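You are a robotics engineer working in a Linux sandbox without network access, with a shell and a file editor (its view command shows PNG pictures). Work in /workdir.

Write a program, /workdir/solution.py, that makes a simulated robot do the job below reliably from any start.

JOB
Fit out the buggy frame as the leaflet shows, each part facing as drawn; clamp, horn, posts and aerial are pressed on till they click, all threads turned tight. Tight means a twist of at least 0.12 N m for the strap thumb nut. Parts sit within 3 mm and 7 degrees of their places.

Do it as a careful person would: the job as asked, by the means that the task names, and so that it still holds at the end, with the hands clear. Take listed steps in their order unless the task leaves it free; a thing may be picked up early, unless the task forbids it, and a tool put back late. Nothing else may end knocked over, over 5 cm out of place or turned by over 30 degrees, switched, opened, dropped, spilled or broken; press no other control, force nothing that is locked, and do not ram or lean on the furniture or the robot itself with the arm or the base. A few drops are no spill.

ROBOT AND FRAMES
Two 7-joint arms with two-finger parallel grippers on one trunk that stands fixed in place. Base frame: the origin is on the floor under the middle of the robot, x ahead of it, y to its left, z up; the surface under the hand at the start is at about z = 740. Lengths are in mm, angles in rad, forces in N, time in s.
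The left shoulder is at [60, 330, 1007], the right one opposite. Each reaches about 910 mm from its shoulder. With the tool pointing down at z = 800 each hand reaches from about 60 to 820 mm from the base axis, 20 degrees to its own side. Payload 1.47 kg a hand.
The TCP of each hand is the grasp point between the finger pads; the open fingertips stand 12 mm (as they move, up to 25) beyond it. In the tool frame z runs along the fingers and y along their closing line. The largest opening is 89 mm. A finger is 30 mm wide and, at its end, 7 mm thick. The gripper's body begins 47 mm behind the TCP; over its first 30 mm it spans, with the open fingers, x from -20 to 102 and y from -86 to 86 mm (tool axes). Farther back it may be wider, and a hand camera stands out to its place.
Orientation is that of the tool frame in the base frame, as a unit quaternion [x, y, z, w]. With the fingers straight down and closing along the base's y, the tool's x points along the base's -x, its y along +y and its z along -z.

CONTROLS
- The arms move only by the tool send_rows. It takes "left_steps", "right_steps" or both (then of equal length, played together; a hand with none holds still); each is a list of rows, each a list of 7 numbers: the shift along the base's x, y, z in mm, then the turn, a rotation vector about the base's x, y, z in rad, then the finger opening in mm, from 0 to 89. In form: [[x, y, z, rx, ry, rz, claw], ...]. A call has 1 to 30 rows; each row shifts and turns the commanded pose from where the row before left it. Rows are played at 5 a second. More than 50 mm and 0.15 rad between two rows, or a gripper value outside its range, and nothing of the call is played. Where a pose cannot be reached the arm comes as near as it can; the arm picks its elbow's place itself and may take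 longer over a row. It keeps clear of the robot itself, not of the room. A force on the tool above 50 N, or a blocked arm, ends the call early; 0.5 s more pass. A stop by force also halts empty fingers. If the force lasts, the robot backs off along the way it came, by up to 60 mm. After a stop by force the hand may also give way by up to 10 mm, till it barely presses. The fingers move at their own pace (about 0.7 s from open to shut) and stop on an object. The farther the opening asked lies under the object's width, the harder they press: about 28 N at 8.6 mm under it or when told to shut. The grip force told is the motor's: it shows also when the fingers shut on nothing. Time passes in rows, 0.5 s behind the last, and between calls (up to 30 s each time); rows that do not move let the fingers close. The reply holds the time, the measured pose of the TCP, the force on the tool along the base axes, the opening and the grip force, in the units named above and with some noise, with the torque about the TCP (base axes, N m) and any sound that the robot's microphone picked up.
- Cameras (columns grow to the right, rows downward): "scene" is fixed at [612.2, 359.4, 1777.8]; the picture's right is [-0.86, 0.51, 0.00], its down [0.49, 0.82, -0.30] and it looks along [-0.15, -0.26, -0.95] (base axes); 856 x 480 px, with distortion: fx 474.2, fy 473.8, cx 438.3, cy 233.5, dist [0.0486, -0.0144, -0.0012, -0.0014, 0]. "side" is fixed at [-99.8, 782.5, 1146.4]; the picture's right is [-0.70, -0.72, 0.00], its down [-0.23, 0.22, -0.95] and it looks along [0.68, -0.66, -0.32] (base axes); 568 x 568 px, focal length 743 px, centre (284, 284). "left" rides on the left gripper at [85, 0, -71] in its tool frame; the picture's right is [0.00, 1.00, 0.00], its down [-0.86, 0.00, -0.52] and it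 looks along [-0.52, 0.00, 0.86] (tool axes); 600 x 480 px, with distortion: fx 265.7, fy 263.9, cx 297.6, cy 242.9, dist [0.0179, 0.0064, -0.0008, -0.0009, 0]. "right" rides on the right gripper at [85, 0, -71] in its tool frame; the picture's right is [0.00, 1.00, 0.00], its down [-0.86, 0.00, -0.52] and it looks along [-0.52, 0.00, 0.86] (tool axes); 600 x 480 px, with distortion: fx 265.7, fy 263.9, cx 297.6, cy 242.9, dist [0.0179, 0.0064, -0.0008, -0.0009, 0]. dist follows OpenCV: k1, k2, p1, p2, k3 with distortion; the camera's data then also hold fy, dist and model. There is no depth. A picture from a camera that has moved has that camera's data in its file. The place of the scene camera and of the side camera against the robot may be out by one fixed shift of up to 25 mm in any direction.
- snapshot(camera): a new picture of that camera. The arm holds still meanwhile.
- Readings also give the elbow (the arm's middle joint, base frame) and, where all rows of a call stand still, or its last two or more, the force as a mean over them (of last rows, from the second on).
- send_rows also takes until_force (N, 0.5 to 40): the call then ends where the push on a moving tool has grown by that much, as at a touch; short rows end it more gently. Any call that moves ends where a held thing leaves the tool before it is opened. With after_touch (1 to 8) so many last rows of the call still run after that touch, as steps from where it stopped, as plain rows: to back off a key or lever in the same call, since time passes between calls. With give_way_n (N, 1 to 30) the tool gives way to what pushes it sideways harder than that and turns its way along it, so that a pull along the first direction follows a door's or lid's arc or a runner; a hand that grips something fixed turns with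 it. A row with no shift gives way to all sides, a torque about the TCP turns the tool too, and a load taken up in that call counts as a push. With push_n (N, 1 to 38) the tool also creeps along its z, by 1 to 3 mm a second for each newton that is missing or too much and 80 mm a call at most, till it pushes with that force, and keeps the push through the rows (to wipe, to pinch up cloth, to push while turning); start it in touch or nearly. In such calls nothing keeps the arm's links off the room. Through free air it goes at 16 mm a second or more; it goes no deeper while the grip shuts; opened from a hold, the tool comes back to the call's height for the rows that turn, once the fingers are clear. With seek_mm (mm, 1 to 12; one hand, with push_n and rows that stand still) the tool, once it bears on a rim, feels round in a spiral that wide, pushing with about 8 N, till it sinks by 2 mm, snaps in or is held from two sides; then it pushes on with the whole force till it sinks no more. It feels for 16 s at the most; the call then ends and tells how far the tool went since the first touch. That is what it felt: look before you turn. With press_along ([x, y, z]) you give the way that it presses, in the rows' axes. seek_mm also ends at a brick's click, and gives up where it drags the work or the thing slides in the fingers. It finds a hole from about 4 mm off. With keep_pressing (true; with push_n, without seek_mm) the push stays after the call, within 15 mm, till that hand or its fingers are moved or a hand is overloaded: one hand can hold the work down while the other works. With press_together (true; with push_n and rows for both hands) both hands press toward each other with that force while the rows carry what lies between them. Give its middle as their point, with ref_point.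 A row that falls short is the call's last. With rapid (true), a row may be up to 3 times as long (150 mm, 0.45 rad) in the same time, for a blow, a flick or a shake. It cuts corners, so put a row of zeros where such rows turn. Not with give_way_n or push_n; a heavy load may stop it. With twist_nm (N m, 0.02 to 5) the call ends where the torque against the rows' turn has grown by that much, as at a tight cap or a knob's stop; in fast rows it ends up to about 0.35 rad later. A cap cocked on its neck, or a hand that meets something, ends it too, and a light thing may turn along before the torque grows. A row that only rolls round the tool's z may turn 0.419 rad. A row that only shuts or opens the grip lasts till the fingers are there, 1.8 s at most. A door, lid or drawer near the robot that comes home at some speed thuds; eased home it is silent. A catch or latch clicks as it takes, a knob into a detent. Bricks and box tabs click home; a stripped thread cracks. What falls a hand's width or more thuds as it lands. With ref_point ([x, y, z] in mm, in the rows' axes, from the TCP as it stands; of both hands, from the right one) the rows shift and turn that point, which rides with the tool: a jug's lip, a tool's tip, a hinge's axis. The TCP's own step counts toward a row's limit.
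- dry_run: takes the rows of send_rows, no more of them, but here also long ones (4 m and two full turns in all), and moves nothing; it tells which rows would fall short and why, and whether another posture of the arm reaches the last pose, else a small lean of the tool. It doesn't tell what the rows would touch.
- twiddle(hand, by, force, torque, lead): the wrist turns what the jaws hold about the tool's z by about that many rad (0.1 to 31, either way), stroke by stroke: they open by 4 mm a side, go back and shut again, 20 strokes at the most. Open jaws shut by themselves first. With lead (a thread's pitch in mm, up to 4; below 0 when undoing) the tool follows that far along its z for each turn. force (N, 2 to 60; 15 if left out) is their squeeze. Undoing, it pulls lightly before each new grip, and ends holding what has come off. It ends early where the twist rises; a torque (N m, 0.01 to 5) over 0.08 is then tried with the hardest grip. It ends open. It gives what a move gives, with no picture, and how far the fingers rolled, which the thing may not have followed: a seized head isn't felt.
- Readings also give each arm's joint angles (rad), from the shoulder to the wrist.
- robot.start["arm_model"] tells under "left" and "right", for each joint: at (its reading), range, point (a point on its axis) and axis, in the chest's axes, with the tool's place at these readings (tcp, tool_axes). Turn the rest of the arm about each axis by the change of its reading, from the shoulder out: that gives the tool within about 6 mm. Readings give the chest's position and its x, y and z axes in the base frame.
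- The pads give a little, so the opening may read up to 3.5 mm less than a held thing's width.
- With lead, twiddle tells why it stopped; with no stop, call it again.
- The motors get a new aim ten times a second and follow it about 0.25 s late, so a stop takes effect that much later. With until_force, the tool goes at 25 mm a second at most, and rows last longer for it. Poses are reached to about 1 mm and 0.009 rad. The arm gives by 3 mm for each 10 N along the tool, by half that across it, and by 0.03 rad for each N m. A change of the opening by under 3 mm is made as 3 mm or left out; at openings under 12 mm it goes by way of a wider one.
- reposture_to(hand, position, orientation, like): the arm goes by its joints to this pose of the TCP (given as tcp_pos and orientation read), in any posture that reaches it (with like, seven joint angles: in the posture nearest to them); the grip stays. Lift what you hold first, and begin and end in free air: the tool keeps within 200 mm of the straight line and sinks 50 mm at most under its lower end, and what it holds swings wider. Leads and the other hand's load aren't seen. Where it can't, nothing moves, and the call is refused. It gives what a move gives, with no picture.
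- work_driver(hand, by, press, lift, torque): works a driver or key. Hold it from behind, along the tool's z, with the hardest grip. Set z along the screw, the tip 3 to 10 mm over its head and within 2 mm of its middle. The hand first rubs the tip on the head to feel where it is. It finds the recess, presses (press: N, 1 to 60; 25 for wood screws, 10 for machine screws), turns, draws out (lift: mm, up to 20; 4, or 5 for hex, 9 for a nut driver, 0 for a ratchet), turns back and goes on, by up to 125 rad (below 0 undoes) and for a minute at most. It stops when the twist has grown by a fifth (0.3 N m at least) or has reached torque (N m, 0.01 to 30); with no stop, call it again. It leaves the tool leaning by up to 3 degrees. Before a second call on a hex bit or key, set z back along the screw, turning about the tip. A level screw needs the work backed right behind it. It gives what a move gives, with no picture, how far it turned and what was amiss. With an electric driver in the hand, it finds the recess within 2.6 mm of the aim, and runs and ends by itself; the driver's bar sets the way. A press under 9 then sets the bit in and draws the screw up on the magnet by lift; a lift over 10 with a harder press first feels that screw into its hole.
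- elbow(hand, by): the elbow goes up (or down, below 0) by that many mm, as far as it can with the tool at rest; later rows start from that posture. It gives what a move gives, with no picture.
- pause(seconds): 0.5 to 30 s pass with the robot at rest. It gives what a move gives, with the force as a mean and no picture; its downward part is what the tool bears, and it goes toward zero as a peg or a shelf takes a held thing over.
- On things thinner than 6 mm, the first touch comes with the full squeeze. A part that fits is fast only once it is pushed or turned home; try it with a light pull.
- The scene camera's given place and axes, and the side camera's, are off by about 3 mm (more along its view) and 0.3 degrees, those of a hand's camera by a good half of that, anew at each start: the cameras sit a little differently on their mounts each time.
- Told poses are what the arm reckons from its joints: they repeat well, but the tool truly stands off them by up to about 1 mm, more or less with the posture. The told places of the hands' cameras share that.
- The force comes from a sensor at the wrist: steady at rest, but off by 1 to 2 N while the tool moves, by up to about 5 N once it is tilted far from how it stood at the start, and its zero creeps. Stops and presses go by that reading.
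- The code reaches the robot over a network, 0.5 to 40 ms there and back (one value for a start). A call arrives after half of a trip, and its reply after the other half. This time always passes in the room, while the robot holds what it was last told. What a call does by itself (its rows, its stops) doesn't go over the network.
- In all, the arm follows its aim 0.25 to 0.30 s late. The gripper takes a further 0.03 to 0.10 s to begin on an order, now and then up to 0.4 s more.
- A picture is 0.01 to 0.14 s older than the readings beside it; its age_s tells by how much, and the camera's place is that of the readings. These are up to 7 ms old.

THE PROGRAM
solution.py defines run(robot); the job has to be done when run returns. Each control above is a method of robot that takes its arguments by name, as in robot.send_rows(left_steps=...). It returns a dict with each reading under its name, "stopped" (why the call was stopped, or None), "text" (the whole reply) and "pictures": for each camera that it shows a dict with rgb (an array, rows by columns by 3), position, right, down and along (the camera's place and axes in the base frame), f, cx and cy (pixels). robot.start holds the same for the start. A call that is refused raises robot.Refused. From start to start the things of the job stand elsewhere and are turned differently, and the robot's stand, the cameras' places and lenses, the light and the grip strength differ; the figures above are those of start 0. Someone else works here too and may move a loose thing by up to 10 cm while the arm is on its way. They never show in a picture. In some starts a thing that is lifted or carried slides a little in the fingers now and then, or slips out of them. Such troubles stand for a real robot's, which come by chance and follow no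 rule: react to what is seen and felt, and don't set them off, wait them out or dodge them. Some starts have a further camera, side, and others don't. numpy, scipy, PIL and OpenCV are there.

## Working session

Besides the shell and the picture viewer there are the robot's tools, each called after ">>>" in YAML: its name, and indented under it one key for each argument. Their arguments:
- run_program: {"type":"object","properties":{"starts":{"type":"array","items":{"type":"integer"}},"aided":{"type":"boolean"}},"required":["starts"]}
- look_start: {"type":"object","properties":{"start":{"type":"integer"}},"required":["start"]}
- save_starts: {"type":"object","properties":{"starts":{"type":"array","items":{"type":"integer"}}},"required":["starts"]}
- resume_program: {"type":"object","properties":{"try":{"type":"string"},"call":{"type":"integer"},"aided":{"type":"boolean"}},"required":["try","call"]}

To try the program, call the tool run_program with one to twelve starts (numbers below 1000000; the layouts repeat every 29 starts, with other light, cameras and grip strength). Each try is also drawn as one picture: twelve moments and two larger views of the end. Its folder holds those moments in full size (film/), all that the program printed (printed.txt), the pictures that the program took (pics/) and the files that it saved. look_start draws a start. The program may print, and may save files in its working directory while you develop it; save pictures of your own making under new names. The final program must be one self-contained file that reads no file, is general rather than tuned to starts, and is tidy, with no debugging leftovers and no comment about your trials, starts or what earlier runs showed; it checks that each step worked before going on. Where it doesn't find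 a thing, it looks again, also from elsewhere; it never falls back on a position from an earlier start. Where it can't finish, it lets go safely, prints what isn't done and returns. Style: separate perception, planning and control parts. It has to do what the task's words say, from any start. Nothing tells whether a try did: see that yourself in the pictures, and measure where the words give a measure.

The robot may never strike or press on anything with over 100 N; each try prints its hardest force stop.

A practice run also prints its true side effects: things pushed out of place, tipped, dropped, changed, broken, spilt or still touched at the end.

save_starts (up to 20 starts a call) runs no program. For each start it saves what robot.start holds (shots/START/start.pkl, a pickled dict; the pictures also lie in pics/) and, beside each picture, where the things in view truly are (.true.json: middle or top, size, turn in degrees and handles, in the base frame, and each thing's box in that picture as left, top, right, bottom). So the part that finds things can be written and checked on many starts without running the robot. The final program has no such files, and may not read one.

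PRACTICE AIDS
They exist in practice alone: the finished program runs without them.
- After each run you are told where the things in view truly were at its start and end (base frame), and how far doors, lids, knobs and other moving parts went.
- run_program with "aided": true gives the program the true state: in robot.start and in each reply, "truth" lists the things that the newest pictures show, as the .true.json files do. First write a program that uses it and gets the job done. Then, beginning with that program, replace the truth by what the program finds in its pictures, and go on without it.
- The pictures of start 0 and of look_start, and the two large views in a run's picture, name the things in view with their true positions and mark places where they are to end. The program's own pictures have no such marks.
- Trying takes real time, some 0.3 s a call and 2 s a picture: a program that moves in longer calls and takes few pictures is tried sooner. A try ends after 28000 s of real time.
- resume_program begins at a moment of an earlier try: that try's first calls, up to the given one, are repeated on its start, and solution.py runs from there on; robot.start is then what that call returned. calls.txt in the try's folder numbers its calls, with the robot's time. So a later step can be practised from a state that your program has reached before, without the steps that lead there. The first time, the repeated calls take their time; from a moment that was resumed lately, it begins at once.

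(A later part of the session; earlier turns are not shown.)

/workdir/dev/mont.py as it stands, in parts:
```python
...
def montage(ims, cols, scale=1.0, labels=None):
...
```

View /workdir/out/m1.png

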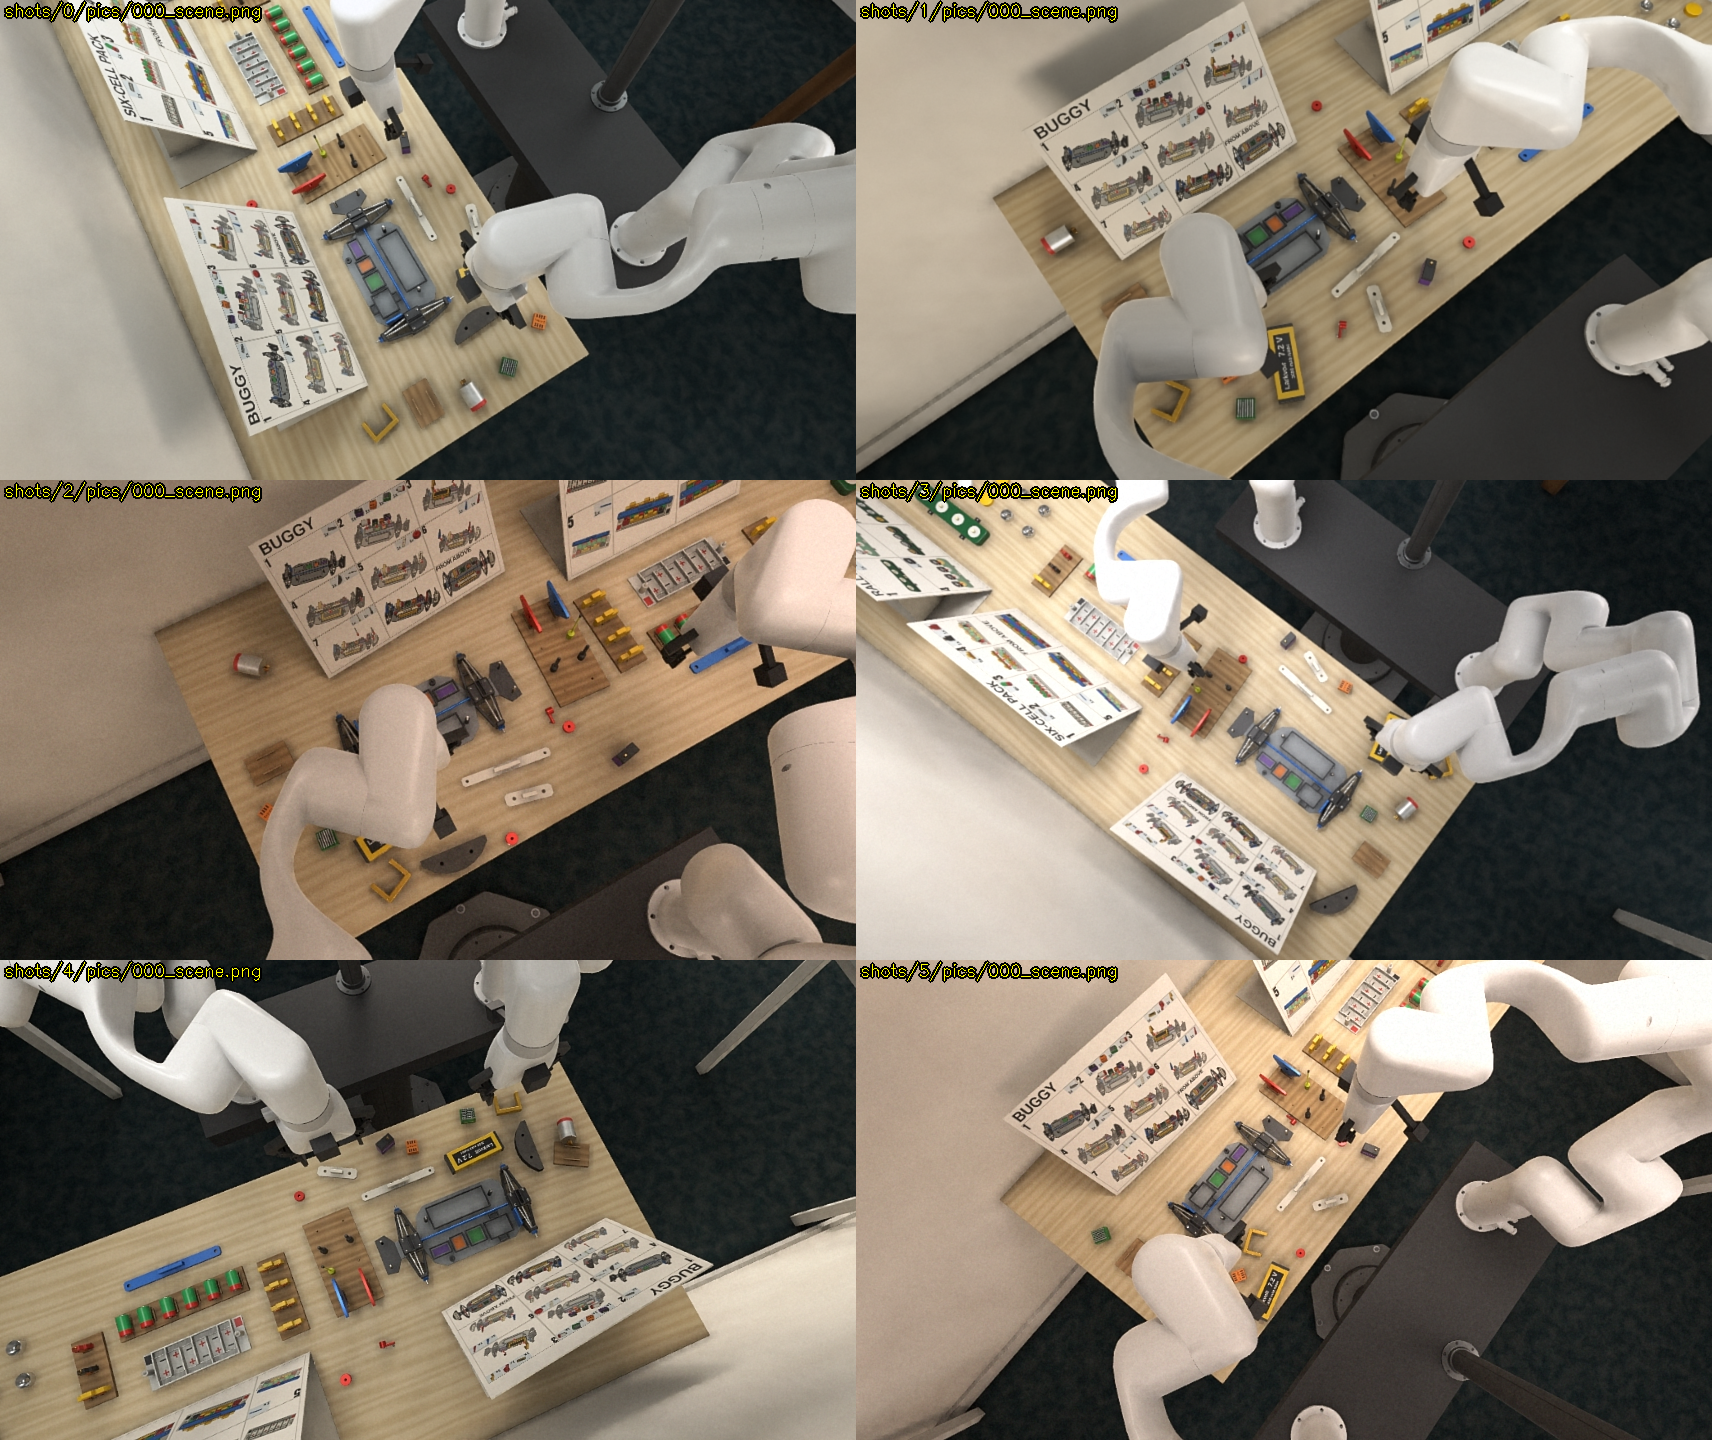

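View /workdir/out/m2.png

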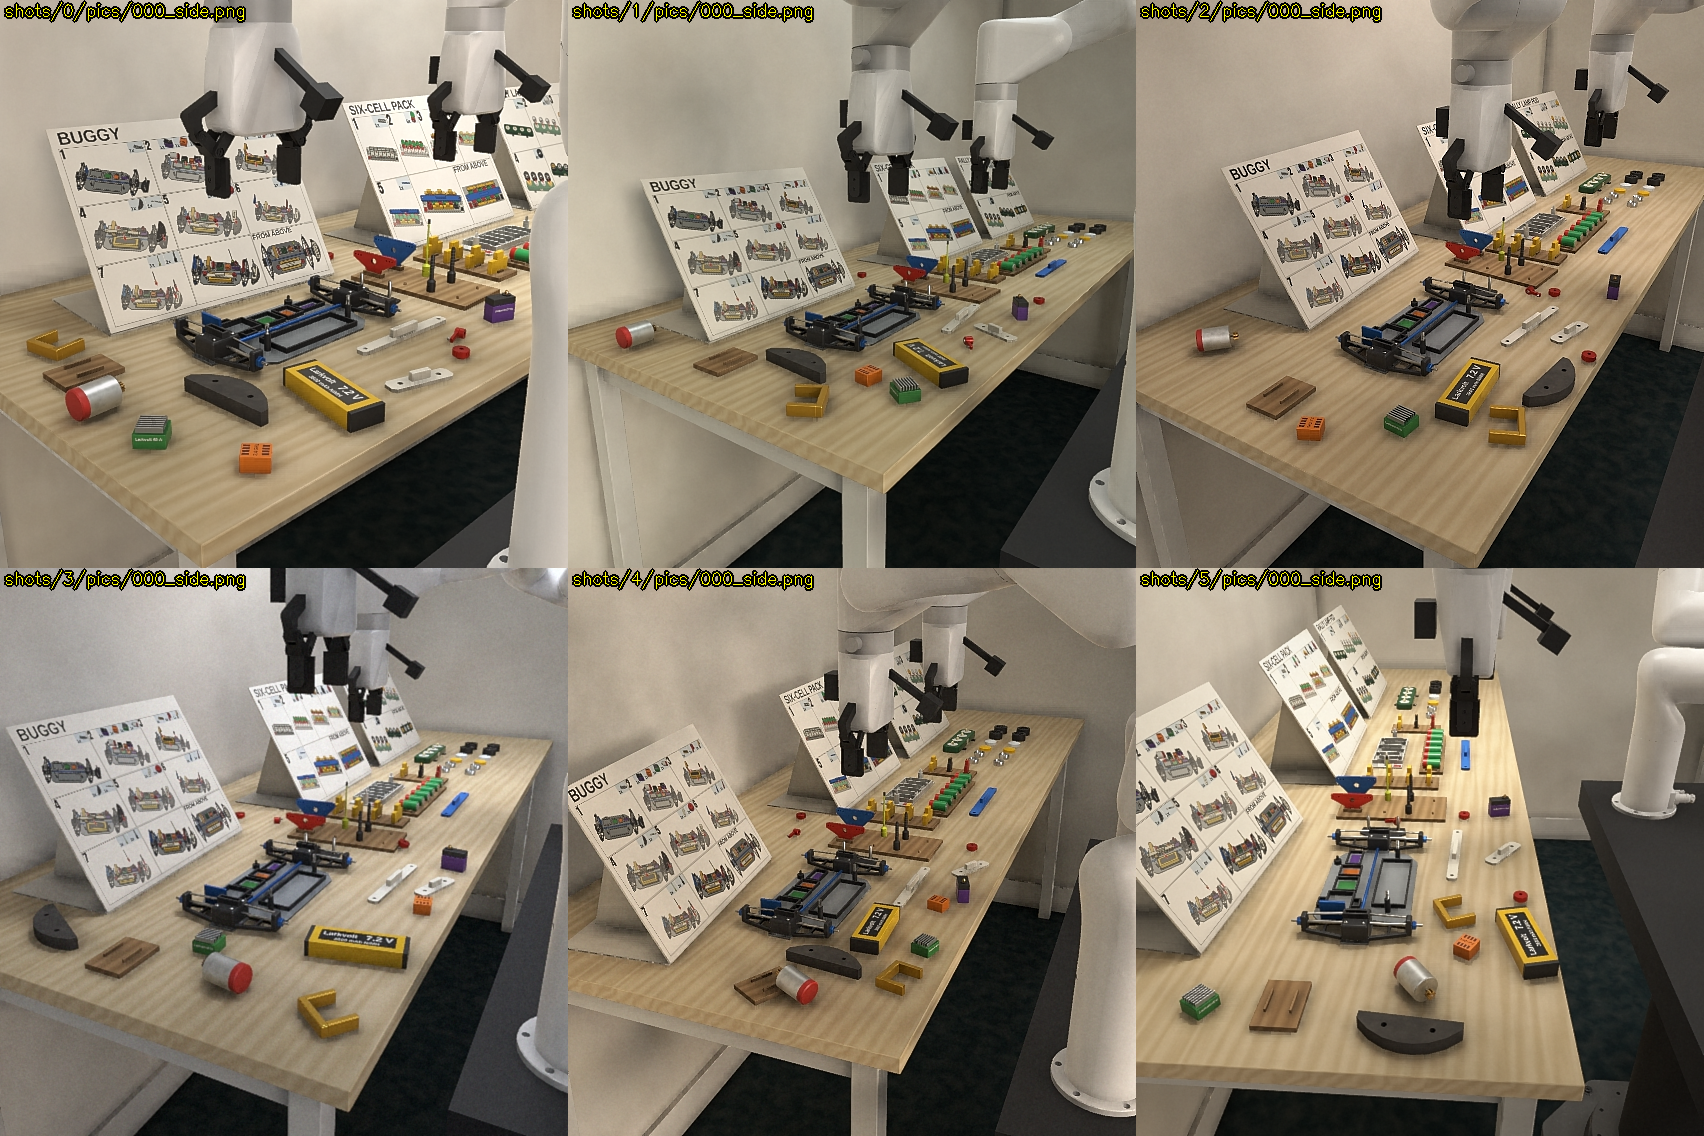

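```bash
cd /workdir; python3 - <<'EOF'
import json,glob,pickle,numpy as np
import collections
rows=collections.defaultdict(list)
for s in range(29):
    T={}
    for c in ['scene','left','right','side']:
        d=json.load(open(f'shots/{s}/pics/000_{c}.true.json'))
        for t in d['things']: T[(t['name'],tuple(t['centre']))]=t
    st=pickle.load(open(f'shots/{s}/start.pkl','rb'))
    posts=sorted([t for t in T.values() if t['name']=='body post'],key=lambda t:t['centre'][1])
    print(s,'post',posts[1]['centre'],posts[1]['yaw'],'L',st['left_tcp_pos'],st['left_orientation'],'R',st['right_tcp_pos'],'chest',st['chest position'], [ (k,v['rgb'].shape[:2],round(v['f'])) for k,v in st['pictures'].items()])
    for t in T.values(): rows[t['name']].append(t['centre']+[t['yaw'],t['tilt'],s])
for k,v in rows.items():
    v=np.array(v); print(k,'x',v[:,0].min(),v[:,0].max(),'y',v[:,1].min(),v[:,1].max(),'z',v[:,2].min(),v[:,2].max(),'tilts',collections.Counter(v[:,4].astype(int).tolist()))
EOF
python3 -c "import matplotlib; print(matplotlib.__version__)"; pip list 2>/dev/null; which gcc g++ cc
```

```text
0 post [524.0, -149.0, 778.0] -87.0 L [456.1, 277.7, 992.2] [0.0, 1.0, 0.0, 0.0] R [451.4, -100.7, 984.8] chest [-0.1, 0.1, 1007.0] [('scene', (480, 856), 474), ('right', (480, 600), 266), ('left', (480, 600), 266), ('side', (568, 568), 743)]
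1 post [528.0, -194.0, 778.0] -92.0 L [449.1, 217.7, 1005.1] [0.0, 1.0, 0.0, 0.0] R [439.4, -145.9, 985.7] chest [-0.2, 0.1, 1007.1] [('scene', (480, 856), 572), ('right', (480, 600), 266), ('left', (480, 600), 266), ('side', (568, 568), 540)]
2 post [554.0, -372.0, 778.0] -94.0 L [462.0, -24.0, 1001.3] [0.0, 1.0, 0.0, 0.0] R [426.6, -478.1, 1023.9] chest [0.1, -0.1, 1007.0] [('scene', (480, 856), 576), ('right', (480, 600), 266), ('left', (480, 600), 266), ('side', (568, 568), 582)]
3 post [481.0, -158.0, 778.0] -86.0 L [396.2, 238.7, 1086.3] [0.0, 1.0, 0.0, 0.0] R [510.2, -240.4, 979.1] chest [0.2, 0.1, 1006.9] [('scene', (480, 856), 567), ('right', (480, 600), 266), ('left', (480, 600), 266), ('side', (568, 568), 631)]
4 post [518.0, -241.0, 778.0] -89.0 L [442.1, 138.5, 1048.7] [-0.002, 1.0, -0.001, 0.0] R [423.8, -185.7, 1052.5] chest [-0.2, -0.1, 1007.2] [('scene', (480, 856), 482), ('right', (480, 600), 266), ('left', (480, 600), 266), ('side', (568, 568), 780)]
5 post [538.0, -251.0, 778.0] -90.0 L [439.8, 146.7, 1068.2] [0.0, 1.0, 0.0, 0.001] R [406.4, -222.6, 1042.8] chest [0.1, -0.2, 1007.0] [('scene', (480, 856), 420), ('right', (480, 600), 266), ('left', (480, 600), 266), ('side', (568, 568), 597)]
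6 post [695.0, -221.0, 778.0] -89.0 L [430.4, 170.3, 1074.1] [0.0, 1.0, 0.001, 0.0] R [451.9, -666.6, 1052.4] chest [0.0, -0.0, 1007.0] [('scene', (480, 856), 532), ('right', (480, 600), 266), ('left', (480, 600), 266), ('side', (568, 568), 706)]
7 post [638.0, -151.0, 778.0] -90.0 L [356.4, 161.6, 1088.2] [0.0, 1.0, 0.0, 0.0] R [353.1, -603.8, 1004.6] chest [0.1, 0.0, 1007.0] [('scene', (480, 856), 653), ('right', (480, 600), 266), ('left', (480, 600), 266), ('side', (568, 568), 780)]
8 post [597.0, -335.0, 778.0] -89.0 L [390.8, 26.7, 1064.5] [0.0, 1.0, 0.001, 0.0] R [432.7, -373.8, 1012.1] chest [-0.1, -0.1, 1007.0] [('scene', (480, 856), 565), ('right', (480, 600), 266), ('left', (480, 600), 266), ('side', (568, 568), 674)]
9 post [530.0, -237.0, 778.0] -91.0 L [437.7, 151.5, 989.2] [-0.001, 1.0, -0.001, 0.001] R [437.7, -305.6, 996.4] chest [0.2, 0.1, 1006.9] [('scene', (480, 856), 467), ('right', (480, 600), 266), ('left', (480, 600), 266), ('side', (568, 568), 780)]
10 post [615.0, -195.0, 778.0] -97.0 L [421.6, 191.0, 1080.2] [-0.001, 1.0, -0.001, 0.0] R [445.9, -123.1, 1012.1] chest [-0.1, -0.1, 1007.0] [('scene', (480, 856), 653), ('right', (480, 600), 266), ('left', (480, 600), 266), ('side', (568, 568), 642)]
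11 post [632.0, -368.0, 778.0] -90.0 L [462.9, 8.7, 1051.3] [-0.002, 1.0, 0.0, 0.001] R [423.7, -324.4, 1059.8] chest [-0.1, -0.0, 1007.0] [('scene', (480, 856), 653), ('right', (480, 600), 266), ('left', (480, 600), 266), ('side', (568, 568), 554)]
12 post [447.0, -287.0, 778.0] -91.0 L [390.0, 39.1, 1069.9] [0.0, 1.0, 0.0, 0.0] R [471.0, -389.7, 1060.2] chest [-0.0, -0.1, 1006.9] [('scene', (480, 856), 596), ('right', (480, 600), 266), ('left', (480, 600), 266), ('side', (568, 568), 691)]
13 post [490.0, -267.0, 778.0] -87.0 L [443.3, 134.5, 1026.9] [-0.002, 1.0, -0.001, 0.0] R [409.1, -216.2, 1075.7] chest [0.1, 0.0, 1007.1] [('scene', (480, 856), 633), ('right', (480, 600), 266), ('left', (480, 600), 266), ('side', (568, 568), 684)]
14 post [439.0, -247.0, 778.0] -91.0 L [432.7, 162.4, 1018.7] [-0.002, 1.0, -0.001, -0.001] R [416.7, -203.0, 1055.0] chest [0.0, 0.0, 1006.8] [('scene', (480, 856), 650), ('right', (480, 600), 266), ('left', (480, 600), 266), ('side', (568, 568), 506)]
15 post [494.0, -139.0, 778.0] -89.0 L [415.5, 203.6, 1084.2] [0.0, 1.0, 0.0, 0.0] R [429.2, -172.1, 1003.5] chest [-0.2, -0.0, 1007.1] [('scene', (480, 856), 583), ('right', (480, 600), 266), ('left', (480, 600), 266), ('side', (568, 568), 701)]
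16 post [496.0, -300.0, 778.0] -84.0 L [461.2, 32.3, 979.5] [0.002, 1.0, 0.0, 0.0] R [445.5, -296.3, 1033.1] chest [-0.1, -0.1, 1007.0] [('scene', (480, 856), 571), ('right', (480, 600), 266), ('left', (480, 600), 266), ('side', (568, 568), 774)]
17 post [488.0, -351.0, 778.0] -90.0 L [387.3, 56.5, 1049.2] [-0.001, 1.0, 0.0, 0.0] R [414.0, -337.0, 1017.8] chest [0.1, 0.0, 1006.9] [('scene', (480, 856), 461), ('right', (480, 600), 266), ('left', (480, 600), 266), ('side', (568, 568), 527)]
18 post [588.0, -251.0, 778.0] -90.0 L [452.7, 95.8, 998.1] [-0.001, 1.0, 0.0, 0.0] R [389.9, -249.9, 1088.1] chest [-0.1, 0.1, 1007.0] [('scene', (480, 856), 475), ('right', (480, 600), 266), ('left', (480, 600), 266), ('side', (568, 568), 760)]
19 post [438.0, -301.0, 778.0] -90.0 L [380.7, 91.8, 1062.3] [-0.001, 1.0, 0.001, 0.0] R [447.6, -369.8, 1083.1] chest [-0.1, 0.1, 1006.9] [('scene', (480, 856), 496), ('right', (480, 600), 266), ('left', (480, 600), 266), ('side', (568, 568), 780)]
20 post [539.0, -266.0, 778.0] -83.0 L [423.6, 186.9, 1009.7] [0.0, 1.0, -0.001, 0.001] R [423.9, -186.4, 1070.1] chest [0.0, 0.0, 1006.9] [('scene', (480, 856), 562), ('right', (480, 600), 266), ('left', (480, 600), 266), ('side', (568, 568), 477)]
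21 post [572.0, -269.0, 778.0] -90.0 L [452.9, 95.4, 1047.1] [0.0, 1.0, 0.0, 0.0] R [406.3, -222.5, 1080.6] chest [-0.1, 0.1, 1006.9] [('scene', (480, 856), 653), ('right', (480, 600), 266), ('left', (480, 600), 266), ('side', (568, 568), 493)]
22 post [451.0, -372.0, 778.0] -90.0 L [462.3, 24.5, 1079.7] [0.0, 1.0, 0.0, 0.0] R [231.8, -691.7, 1088.4] chest [0.2, 0.1, 1006.8] [('scene', (480, 856), 494), ('right', (480, 600), 266), ('left', (480, 600), 266), ('side', (568, 568), 688)]
23 post [538.0, -201.0, 778.0] -90.0 L [374.4, 115.0, 1081.2] [0.0, 1.0, -0.001, 0.001] R [398.5, -237.0, 1083.2] chest [0.1, 0.1, 1006.9] [('scene', (480, 856), 555), ('right', (480, 600), 266), ('left', (480, 600), 266), ('side', (568, 568), 653)]
24 post [639.0, -268.0, 778.0] -76.0 L [438.6, 147.6, 1043.9] [-0.001, 1.0, 0.0, 0.0] R [375.4, -270.5, 1069.5] chest [-0.0, 0.1, 1007.0] [('scene', (480, 856), 446), ('right', (480, 600), 266), ('left', (480, 600), 266), ('side', (568, 568), 541)]
25 post [438.0, -290.0, 778.0] -91.0 L [380.4, 92.0, 1083.1] [0.0, 1.0, 0.001, 0.001] R [474.8, -282.2, 1010.6] chest [-0.1, -0.1, 1006.9] [('scene', (480, 856), 499), ('right', (480, 600), 266), ('left', (480, 600), 266), ('side', (568, 568), 726)]
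26 post [442.0, -259.0, 778.0] -87.0 L [382.9, 83.5, 1081.2] [-0.001, 1.0, 0.0, 0.0] R [379.1, -265.5, 1061.3] chest [-0.1, -0.1, 1006.9] [('scene', (480, 856), 653), ('right', (480, 600), 266), ('left', (480, 600), 266), ('side', (568, 568), 686)]
27 post [452.0, -356.0, 778.0] -93.0 L [461.3, 38.2, 1000.5] [-0.003, 1.0, -0.002, -0.001] R [421.9, -440.2, 1065.5] chest [-0.1, -0.0, 1007.1] [('scene', (480, 856), 653), ('right', (480, 600), 266), ('left', (480, 600), 266), ('side', (568, 568), 662)]
28 post [438.0, -251.0, 778.0] -90.0 L [492.6, 91.2, 1026.7] [-0.001, 1.0, 0.0, 0.001] R [382.0, -260.4, 1062.1] chest [-0.0, -0.1, 1007.0] [('scene', (480, 856), 558), ('right', (480, 600), 266), ('left', (480, 600), 266), ('side', (568, 568), 591)]
buggy motor x 370.0 837.0 y 135.0 420.0 z 758.0 763.0 tilts Counter({0: 24, 11: 1, 14: 1, 125: 1, 10: 1, 9: 1})
speed controller x 339.0 808.0 y -17.0 447.0 z 751.0 751.0 tilts Counter({0: 29})
receiver x 242.0 822.0 y -156.0 392.0 z 749.0 749.0 tilts Counter({0: 29})
steering servo x 230.0 713.0 y -451.0 77.0 z 762.0 762.0 tilts Counter({0: 29})
drive pack x 278.0 512.0 y -20.0 285.0 z 751.0 751.0 tilts Counter({0: 29})
pack strap x 243.0 558.0 y -376.0 168.0 z 749.0 749.0 tilts Counter({0: 29})
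front buffer x 330.0 732.0 y -34.0 380.0 z 749.0 749.0 tilts Counter({0: 29})
buffer brace x 256.0 487.0 y -439.0 195.0 z 748.0 748.0 tilts Counter({0: 29})
short red damper stay x 550.0 807.0 y -382.0 -138.0 z 767.0 767.0 tilts Counter({0: 29})
tall blue damper stay x 549.0 809.0 y -438.0 -194.0 z 774.0 774.0 tilts Counter({0: 29})
motor clamp x 273.0 795.0 y 40.0 385.0 z 748.0 748.0 tilts Counter({90: 29})
strap thumb nut x 238.0 880.0 y -468.0 34.0 z 746.0 750.0 tilts Counter({0: 56, 21: 1, 49: 1})
body post x 437.0 697.0 y -432.0 -139.0 z 778.0 778.0 tilts Counter({0: 58})
servo horn x 247.0 874.0 y -370.0 55.0 z 746.0 755.0 tilts Counter({90: 27, 1: 1, 89: 1})Traceback (most recent call last):
  File "<string>", line 1, in <module>
    import matplotlib; print(matplotlib.__version__)
    ^^^^^^^^^^^^^^^^^
ModuleNotFoundError: No module named 'matplotlib'
which: no gcc in (/usr/local/sbin:/usr/local/bin:/usr/sbin:/usr/bin:/sbin:/bin)
which: no g++ in (/usr/local/sbin:/usr/local/bin:/usr/sbin:/usr/bin:/sbin:/bin)
which: no cc in (/usr/local/sbin:/usr/local/bin:/usr/sbin:/usr/bin:/sbin:/bin)
```

```bash
cd /workdir; cat > dev/geo.py <<'EOF'
import numpy as np, cv2, json, pickle
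class Cam:
    def __init__(s,p,rgb=None):
        s.pos=np.array(p['position'],float)
        R=np.array([p['right'],p['down'],p['along']],float)
        u,_,vt=np.linalg.svd(R); s.R=u@vt
        s.fx=p['f']; s.fy=p.get('fy',p['f']); s.cx=p['cx']; s.cy=p['cy']
        s.dist=np.array(p.get('dist',[0]*5),float)
        s.rgb=p['rgb'] if rgb is None else rgb
    def project(s,P):
        P=np.asarray(P,float); q=(P-s.pos)@s.R.T
        z=np.maximum(q[...,2],1e-3); x=q[...,0]/z; y=q[...,1]/z
        k1,k2,p1,p2,k3=s.dist; r2=np.minimum(x*x+y*y,4); f=1+k1*r2+k2*r2**2+k3*r2**3
        xd=x*f+2*p1*x*y+p2*(r2+2*x*x); yd=y*f+p1*(r2+2*y*y)+2*p2*x*y
        return np.stack([s.fx*xd+s.cx,s.fy*yd+s.cy],-1)
    def ray(s,uv):
        uv=np.asarray(uv,float); K=np.array([[s.fx,0,s.cx],[0,s.fy,s.cy],[0,0,1]])
        n=cv2.undistortPoints(uv.reshape(-1,1,2),K,s.dist).reshape(uv.shape)
        d=np.concatenate([n,np.ones(n.shape[:-1]+(1,))],-1)@s.R
        return d/np.linalg.norm(d,axis=-1,keepdims=True)
    def hit(s,uv,z):
        d=s.ray(uv); t=(z-s.pos[2])/d[...,2]
        return s.pos+d*t[...,None]
    def plane(s,origin,ex,ey,w,h):
        g=np.mgrid[0:h,0:w]
        P=np.asarray(origin,float)+g[1][...,None]*np.asarray(ex,float)+g[0][...,None]*np.asarray(ey,float)
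        uv=s.project(P).astype(np.float32)
        return cv2.remap(np.ascontiguousarray(s.rgb),uv[...,0],uv[...,1],cv2.INTER_CUBIC)
def load(path):
    p=json.load(open(path[:-4]+'.json'))
    return Cam(p,cv2.imread(path)[...,::-1].copy())
def triangulate(cams,uvs):
    A=np.zeros((3,3)); b=np.zeros(3)
    for c,uv in zip(cams,uvs):
        d=c.ray(np.array(uv,float)); M=np.eye(3)-np.outer(d,d); A+=M; b+=M@c.pos
    P=np.linalg.solve(A,b)
    return P,[np.round(c.project(P)-uv,1) for c,uv in zip(cams,uvs)]
def truth(s):
    T={}
    for c in ['scene','left','right','side']:
        d=json.load(open(f'/workdir/shots/{s}/pics/000_{c}.true.json'))
        for t in d['things']: T[(t['name'],tuple(t['centre']))]=t
    return list(T.values())
EOF
python3 - <<'EOF'
import sys; sys.path.insert(0,'dev')
from geo import *; from mont import montage
for part,rng in enumerate([range(0,15),range(15,29)]):
    ims=[]
    for s in rng:
        c=load(f'shots/{s}/pics/000_scene.png')
        k=2.2
        im=c.plane([950,550,740],[0,-k,0],[-k,0,0],int(1100/k),int(800/k))[...,::-1].copy()
        for t in truth(s):
            x,y,z=t['centre']; cv2.circle(im,(int((550-y)/k),int((950-x)/k)),2,(255,0,255),-1)
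        ims.append(im)
    cv2.imwrite(f'out/lay{part}.png',montage(ims,4,1,list(rng)))
EOF
```

```text
(no output)
```

View /workdir/out/lay0.png

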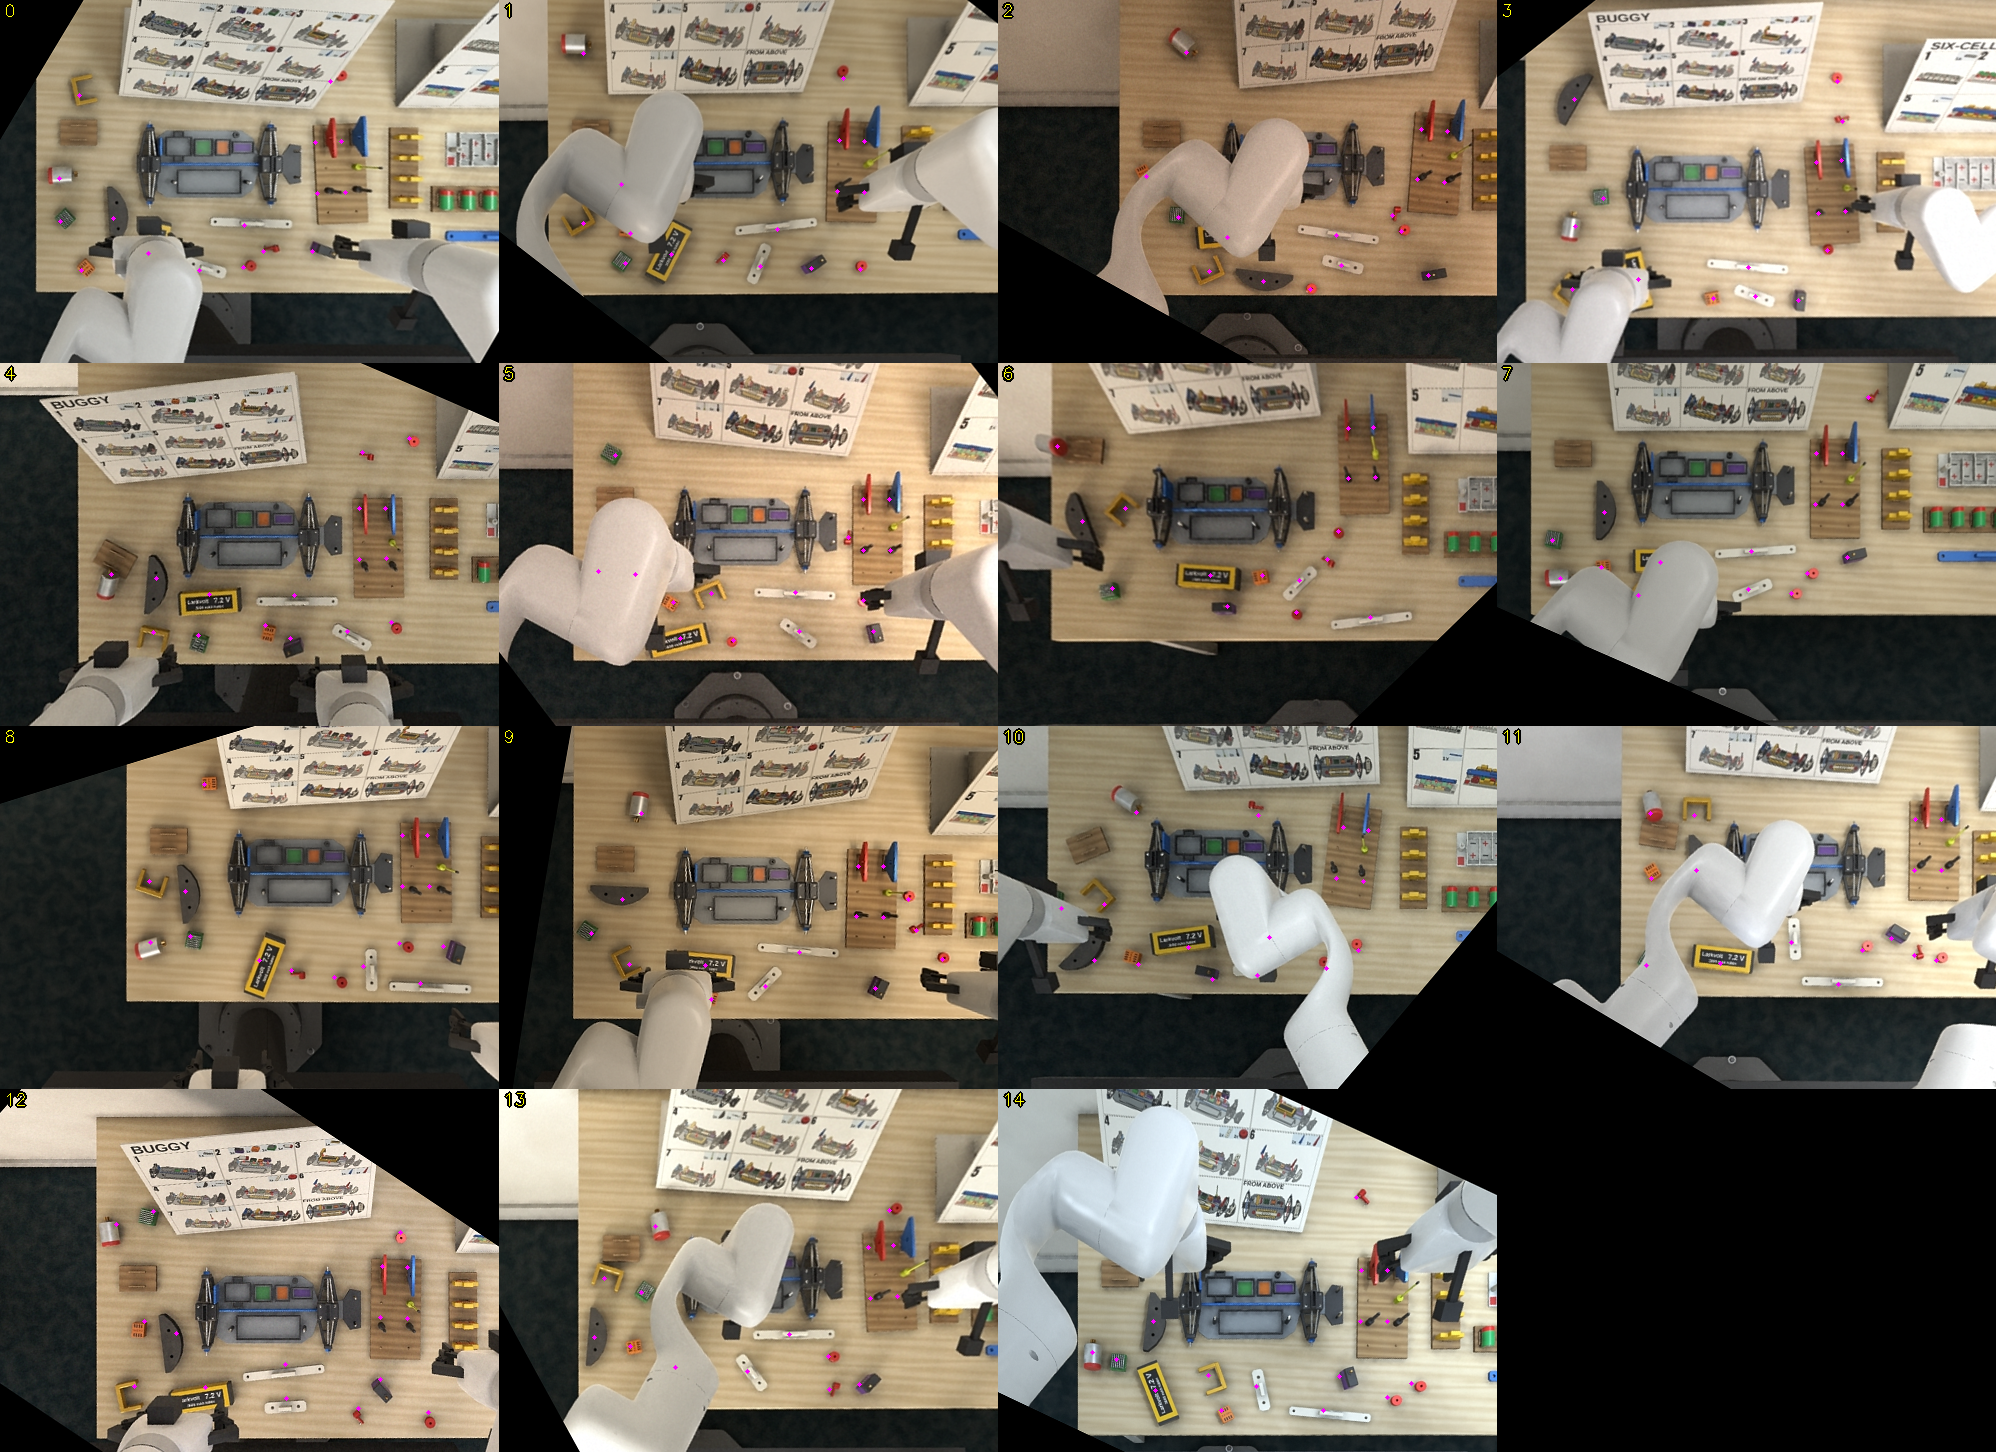

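View /workdir/out/lay1.png

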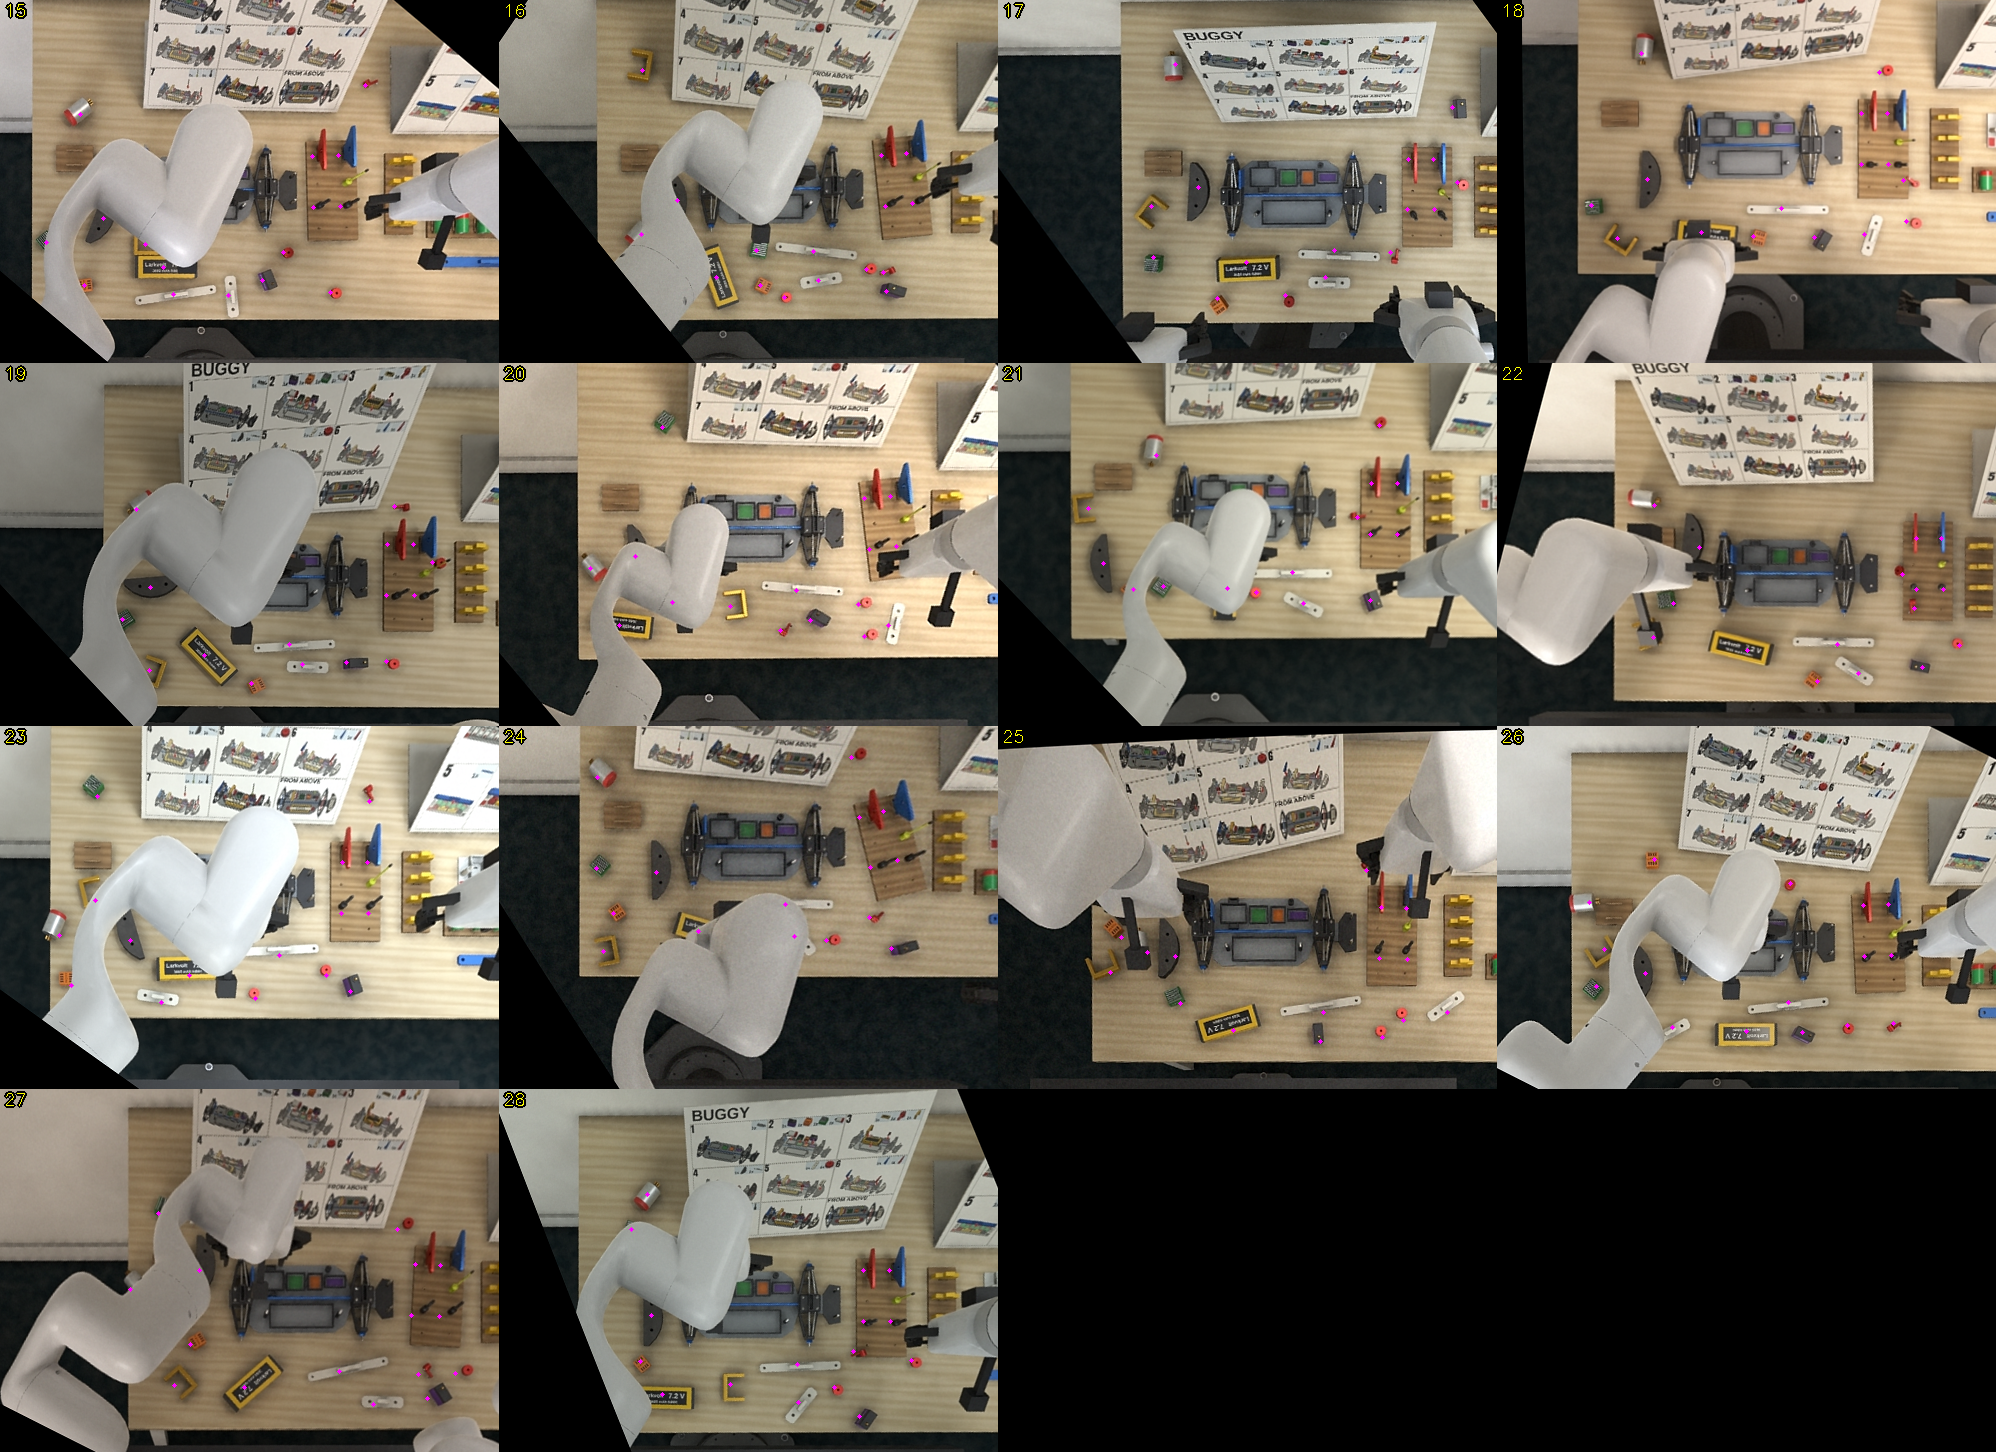

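```bash
cd /workdir; python3 - <<'EOF'
import sys; sys.path.insert(0,'dev')
from geo import *
sc,sd,l,r=[load(f'shots/0/pics/000_{c}.png') for c in ['scene','side','left','right']]
print(triangulate([sc,sd],[(250,435),(46,129)]))
print(l.hit(np.array([311.,317]),742), l.hit(np.array([55.,316]),742), r.hit(np.array([287.,318]),742), sc.hit(np.array([367.,385]),742), sc.hit(np.array([297.,210]),742),sd.hit(np.array([111.,334]),742))
print(sc.hit(np.array([165.,197]),975), sc.hit(np.array([250.,435]),975))
EOF
```

```text
(array([ 888.38213408,  284.22005713, 1015.25831046]), [array([-0.2,  2.3]), array([2.3, 0.1])])
[715.60424001 300.13562001 742.        ] [ 710.51997982 -125.25758218  742.        ] [ 702.47988998 -117.18995132  742.        ] [742.14544762 289.48489007 742.        ] [ 700.16253021 -133.78291274  742.        ] [763.68626621 283.98648303 742.        ]
[ 870.54932196 -163.0162646   975.        ] [901.39320368 277.37433757 975.        ]
```

```bash
cd /workdir; cat > solution.py <<'EOF'
import numpy as np, os, sys, time
from scipy.spatial.transform import Rotation as Rot
DOWN=Rot.from_quat([0,1,0,0])
class Arm:
    def __init__(s,robot,side):
        s.r=robot; s.side=side; st=robot.start
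        s.p=np.array(st[side+'_tcp_pos']); s.R=Rot.from_quat(st[side+'_orientation']); s.g=89
    def go(s,p,R=None,g=None,**kw):
        R=s.R if R is None else R; g=s.g if g is None else g
        d=np.array(p)-s.p; w=(R*s.R.inv()).as_rotvec()
        n=int(max(1,np.ceil(np.linalg.norm(d)/40),np.ceil(np.linalg.norm(w)/0.14)))
        rows=[list(d/n)+list(w/n)+[g]]*n
        rep=s.r.send_rows(**{s.side+'_steps':rows},**kw)
        s.p=np.array(p,float); s.R=R; s.g=g
        print(s.side,np.round(p,1),'->',rep[s.side+'_tcp_pos'],rep['stopped'],list(rep['pictures']))
        return rep
def run(robot):
    print(os.getcwd(), os.listdir('.'), os.path.exists('/workdir/dev'), sys.version, os.cpu_count())
    print([a for a in dir(robot) if not a.startswith('_')])
    L=Arm(robot,'left'); Rr=Arm(robot,'right')
    rep=Rr.go([400,-400,1050]); print(rep['text'])
    up=np.array([165,0,273.]); up/=np.linalg.norm(up); n=np.array([-up[2],0,up[0]])
    R=Rot.from_rotvec([0,-0.6,0])*DOWN
    for v in [265,170,85]:
        for y in [225,85,-55]:
            c=np.array([718,y,742])+up*v+n*150
            p=c-R.apply([85,0,-71])
            L.go(p,R)
            t=time.time(); rep=robot.snapshot(camera='left'); print(time.time()-t)
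    print(rep['text'])
    L.go([500,100,950],DOWN)
EOF
```

```text
(no output)
```

>>> run_program:
  starts: [0]
  aided: true

```text
start 0: the program ran to its end; ended at 26 s after 20 calls; force stops 0; side effects: none; picture: runs/003_start0/film.png
truly, at the start (base frame, mm): buggy motor middle [557.0, 420.0, 758.0], turned 94.0 degrees; speed controller middle [462.0, 416.0, 751.0], turned 44.0 degrees; receiver middle [356.0, 371.0, 749.0], turned -46.0 degrees; steering servo middle [397.0, -137.0, 762.0], turned -110.0 degrees; drive pack middle [393.0, 224.0, 751.0], turned 168.0 degrees; pack strap middle [453.0, 13.0, 749.0], turned -92.0 degrees; front buffer middle [470.0, 301.0, 749.0], turned -86.0 degrees; buffer brace middle [355.0, 111.0, 748.0], turned 163.0 degrees; short red damper stay middle [636.0, -145.0, 767.0], turned -87.0 degrees; tall blue damper stay middle [639.0, -201.0, 774.0], turned -87.0 degrees; motor clamp middle [740.0, 376.0, 748.0], turned 102.0 degrees; strap thumb nut middle [361.0, 15.0, 746.0], turned 72.0 degrees; body post middle [524.0, -149.0, 778.0], turned -87.0 degrees; strap thumb nut middle [771.0, -178.0, 746.0], turned -18.0 degrees; body post middle [527.0, -209.0, 778.0], turned -87.0 degrees; servo horn middle [397.0, -30.0, 746.0], turned 104.0 degrees
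truly, at the end (base frame, mm): buggy motor middle [557.0, 420.0, 758.0], turned 94.0 degrees; speed controller middle [462.0, 416.0, 751.0], turned 44.0 degrees; receiver middle [356.0, 371.0, 749.0], turned -46.0 degrees; steering servo middle [397.0, -137.0, 762.0], turned -110.0 degrees; drive pack middle [393.0, 224.0, 751.0], turned 168.0 degrees; pack strap middle [453.0, 13.0, 749.0], turned -92.0 degrees; front buffer middle [470.0, 301.0, 749.0], turned -86.0 degrees; buffer brace middle [355.0, 111.0, 748.0], turned 163.0 degrees; short red damper stay middle [636.0, -145.0, 767.0], turned -87.0 degrees; tall blue damper stay middle [639.0, -201.0, 774.0], turned -87.0 degrees; motor clamp middle [740.0, 376.0, 748.0], turned 102.0 degrees; strap thumb nut middle [361.0, 15.0, 746.0], turned 72.0 degrees; body post middle [524.0, -149.0, 778.0], turned -87.0 degrees; strap thumb nut middle [771.0, -178.0, 746.0], turned -18.0 degrees; body post middle [527.0, -209.0, 778.0], turned -87.0 degrees; servo horn middle [397.0, -30.0, 746.0], turned 104.0 degrees
/workdir/runs/003_start0 ['.link', 'solution.py', 'printed.txt', 'pics'] True 3.13.15 (main, Aug  5 2026, 12:25:43) [GCC 15.3.0] 2
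['Refused', 'start']
right [ 400 -400 1050] -> [399.9, -399.7, 1049.6] None []
clock: 2.2
left_tcp_pos: [456.1, 277.9, 992.1]
left_orientation: [0.0, 1.0, 0.0, 0.0]
left_contact_force: [-0.2, 0.5, -0.2]
left_torque: [-0.06, -0.04, 0.01]
left_opening: 88.8
left_grasp_force: 0.1
left_joint angles: [1.251, -0.48, -0.963, 2.211, -0.412, 1.246, -2.658]
left_elbow: [67.0, 447.0, 1280.9]
right_tcp_pos: [399.9, -399.7, 1049.6]
right_orientation: [-0.002, 1.0, 0.002, 0.0]
right_contact_force: [0.0, 0.8, -0.1]
right_torque: [-0.1, 0.0, 0.0]
right_opening: 88.8
right_grasp_force: 0.1
right_joint angles: [0.532, -0.555, -0.569, 2.224, -0.29, 1.407, -3.061]
right_elbow: [-26.0, -414.0, 1279.1]
right joints allow a turn about the tool's z of: [6.283, -1.047]
chest position: [-0.1, 0.2, 1007.0]
chest axes: [[1.0, 0.0, 0.0], [0.0, 1.0, -0.0001], [0.0, 0.0001, 1.0]]
left [ 836.9  225.  1035.8] -> [836.9, 224.0, 1036.8] None []
0.615253210067749
left [ 836.9   85.  1035.8] -> [836.9, 84.6, 1036.0] None []
0.3608849048614502
left [ 836.9  -55.  1035.8] -> [836.3, 81.6, 1035.8] None []
0.3577883243560791
left [787.8 225.  954.5] -> [788.0, 358.6, 954.8] None []
0.5624110698699951
left [787.8  85.  954.5] -> [787.8, 222.9, 954.1] None []
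0.4009132385253906
left [787.8 -55.  954.5] -> [787.9, 82.2, 954.3] None []
0.3727695941925049
left [743.8 225.  881.7] -> [744.7, 360.1, 881.7] None []
0.5739741325378418
left [743.8  85.  881.7] -> [743.7, 222.9, 880.9] None []
0.4014472961425781
left [743.8 -55.  881.7] -> [744.1, 82.2, 881.6] None []
0.4240303039550781
taken
left [500 100 950] -> [499.5, 236.9, 949.7] None []
```

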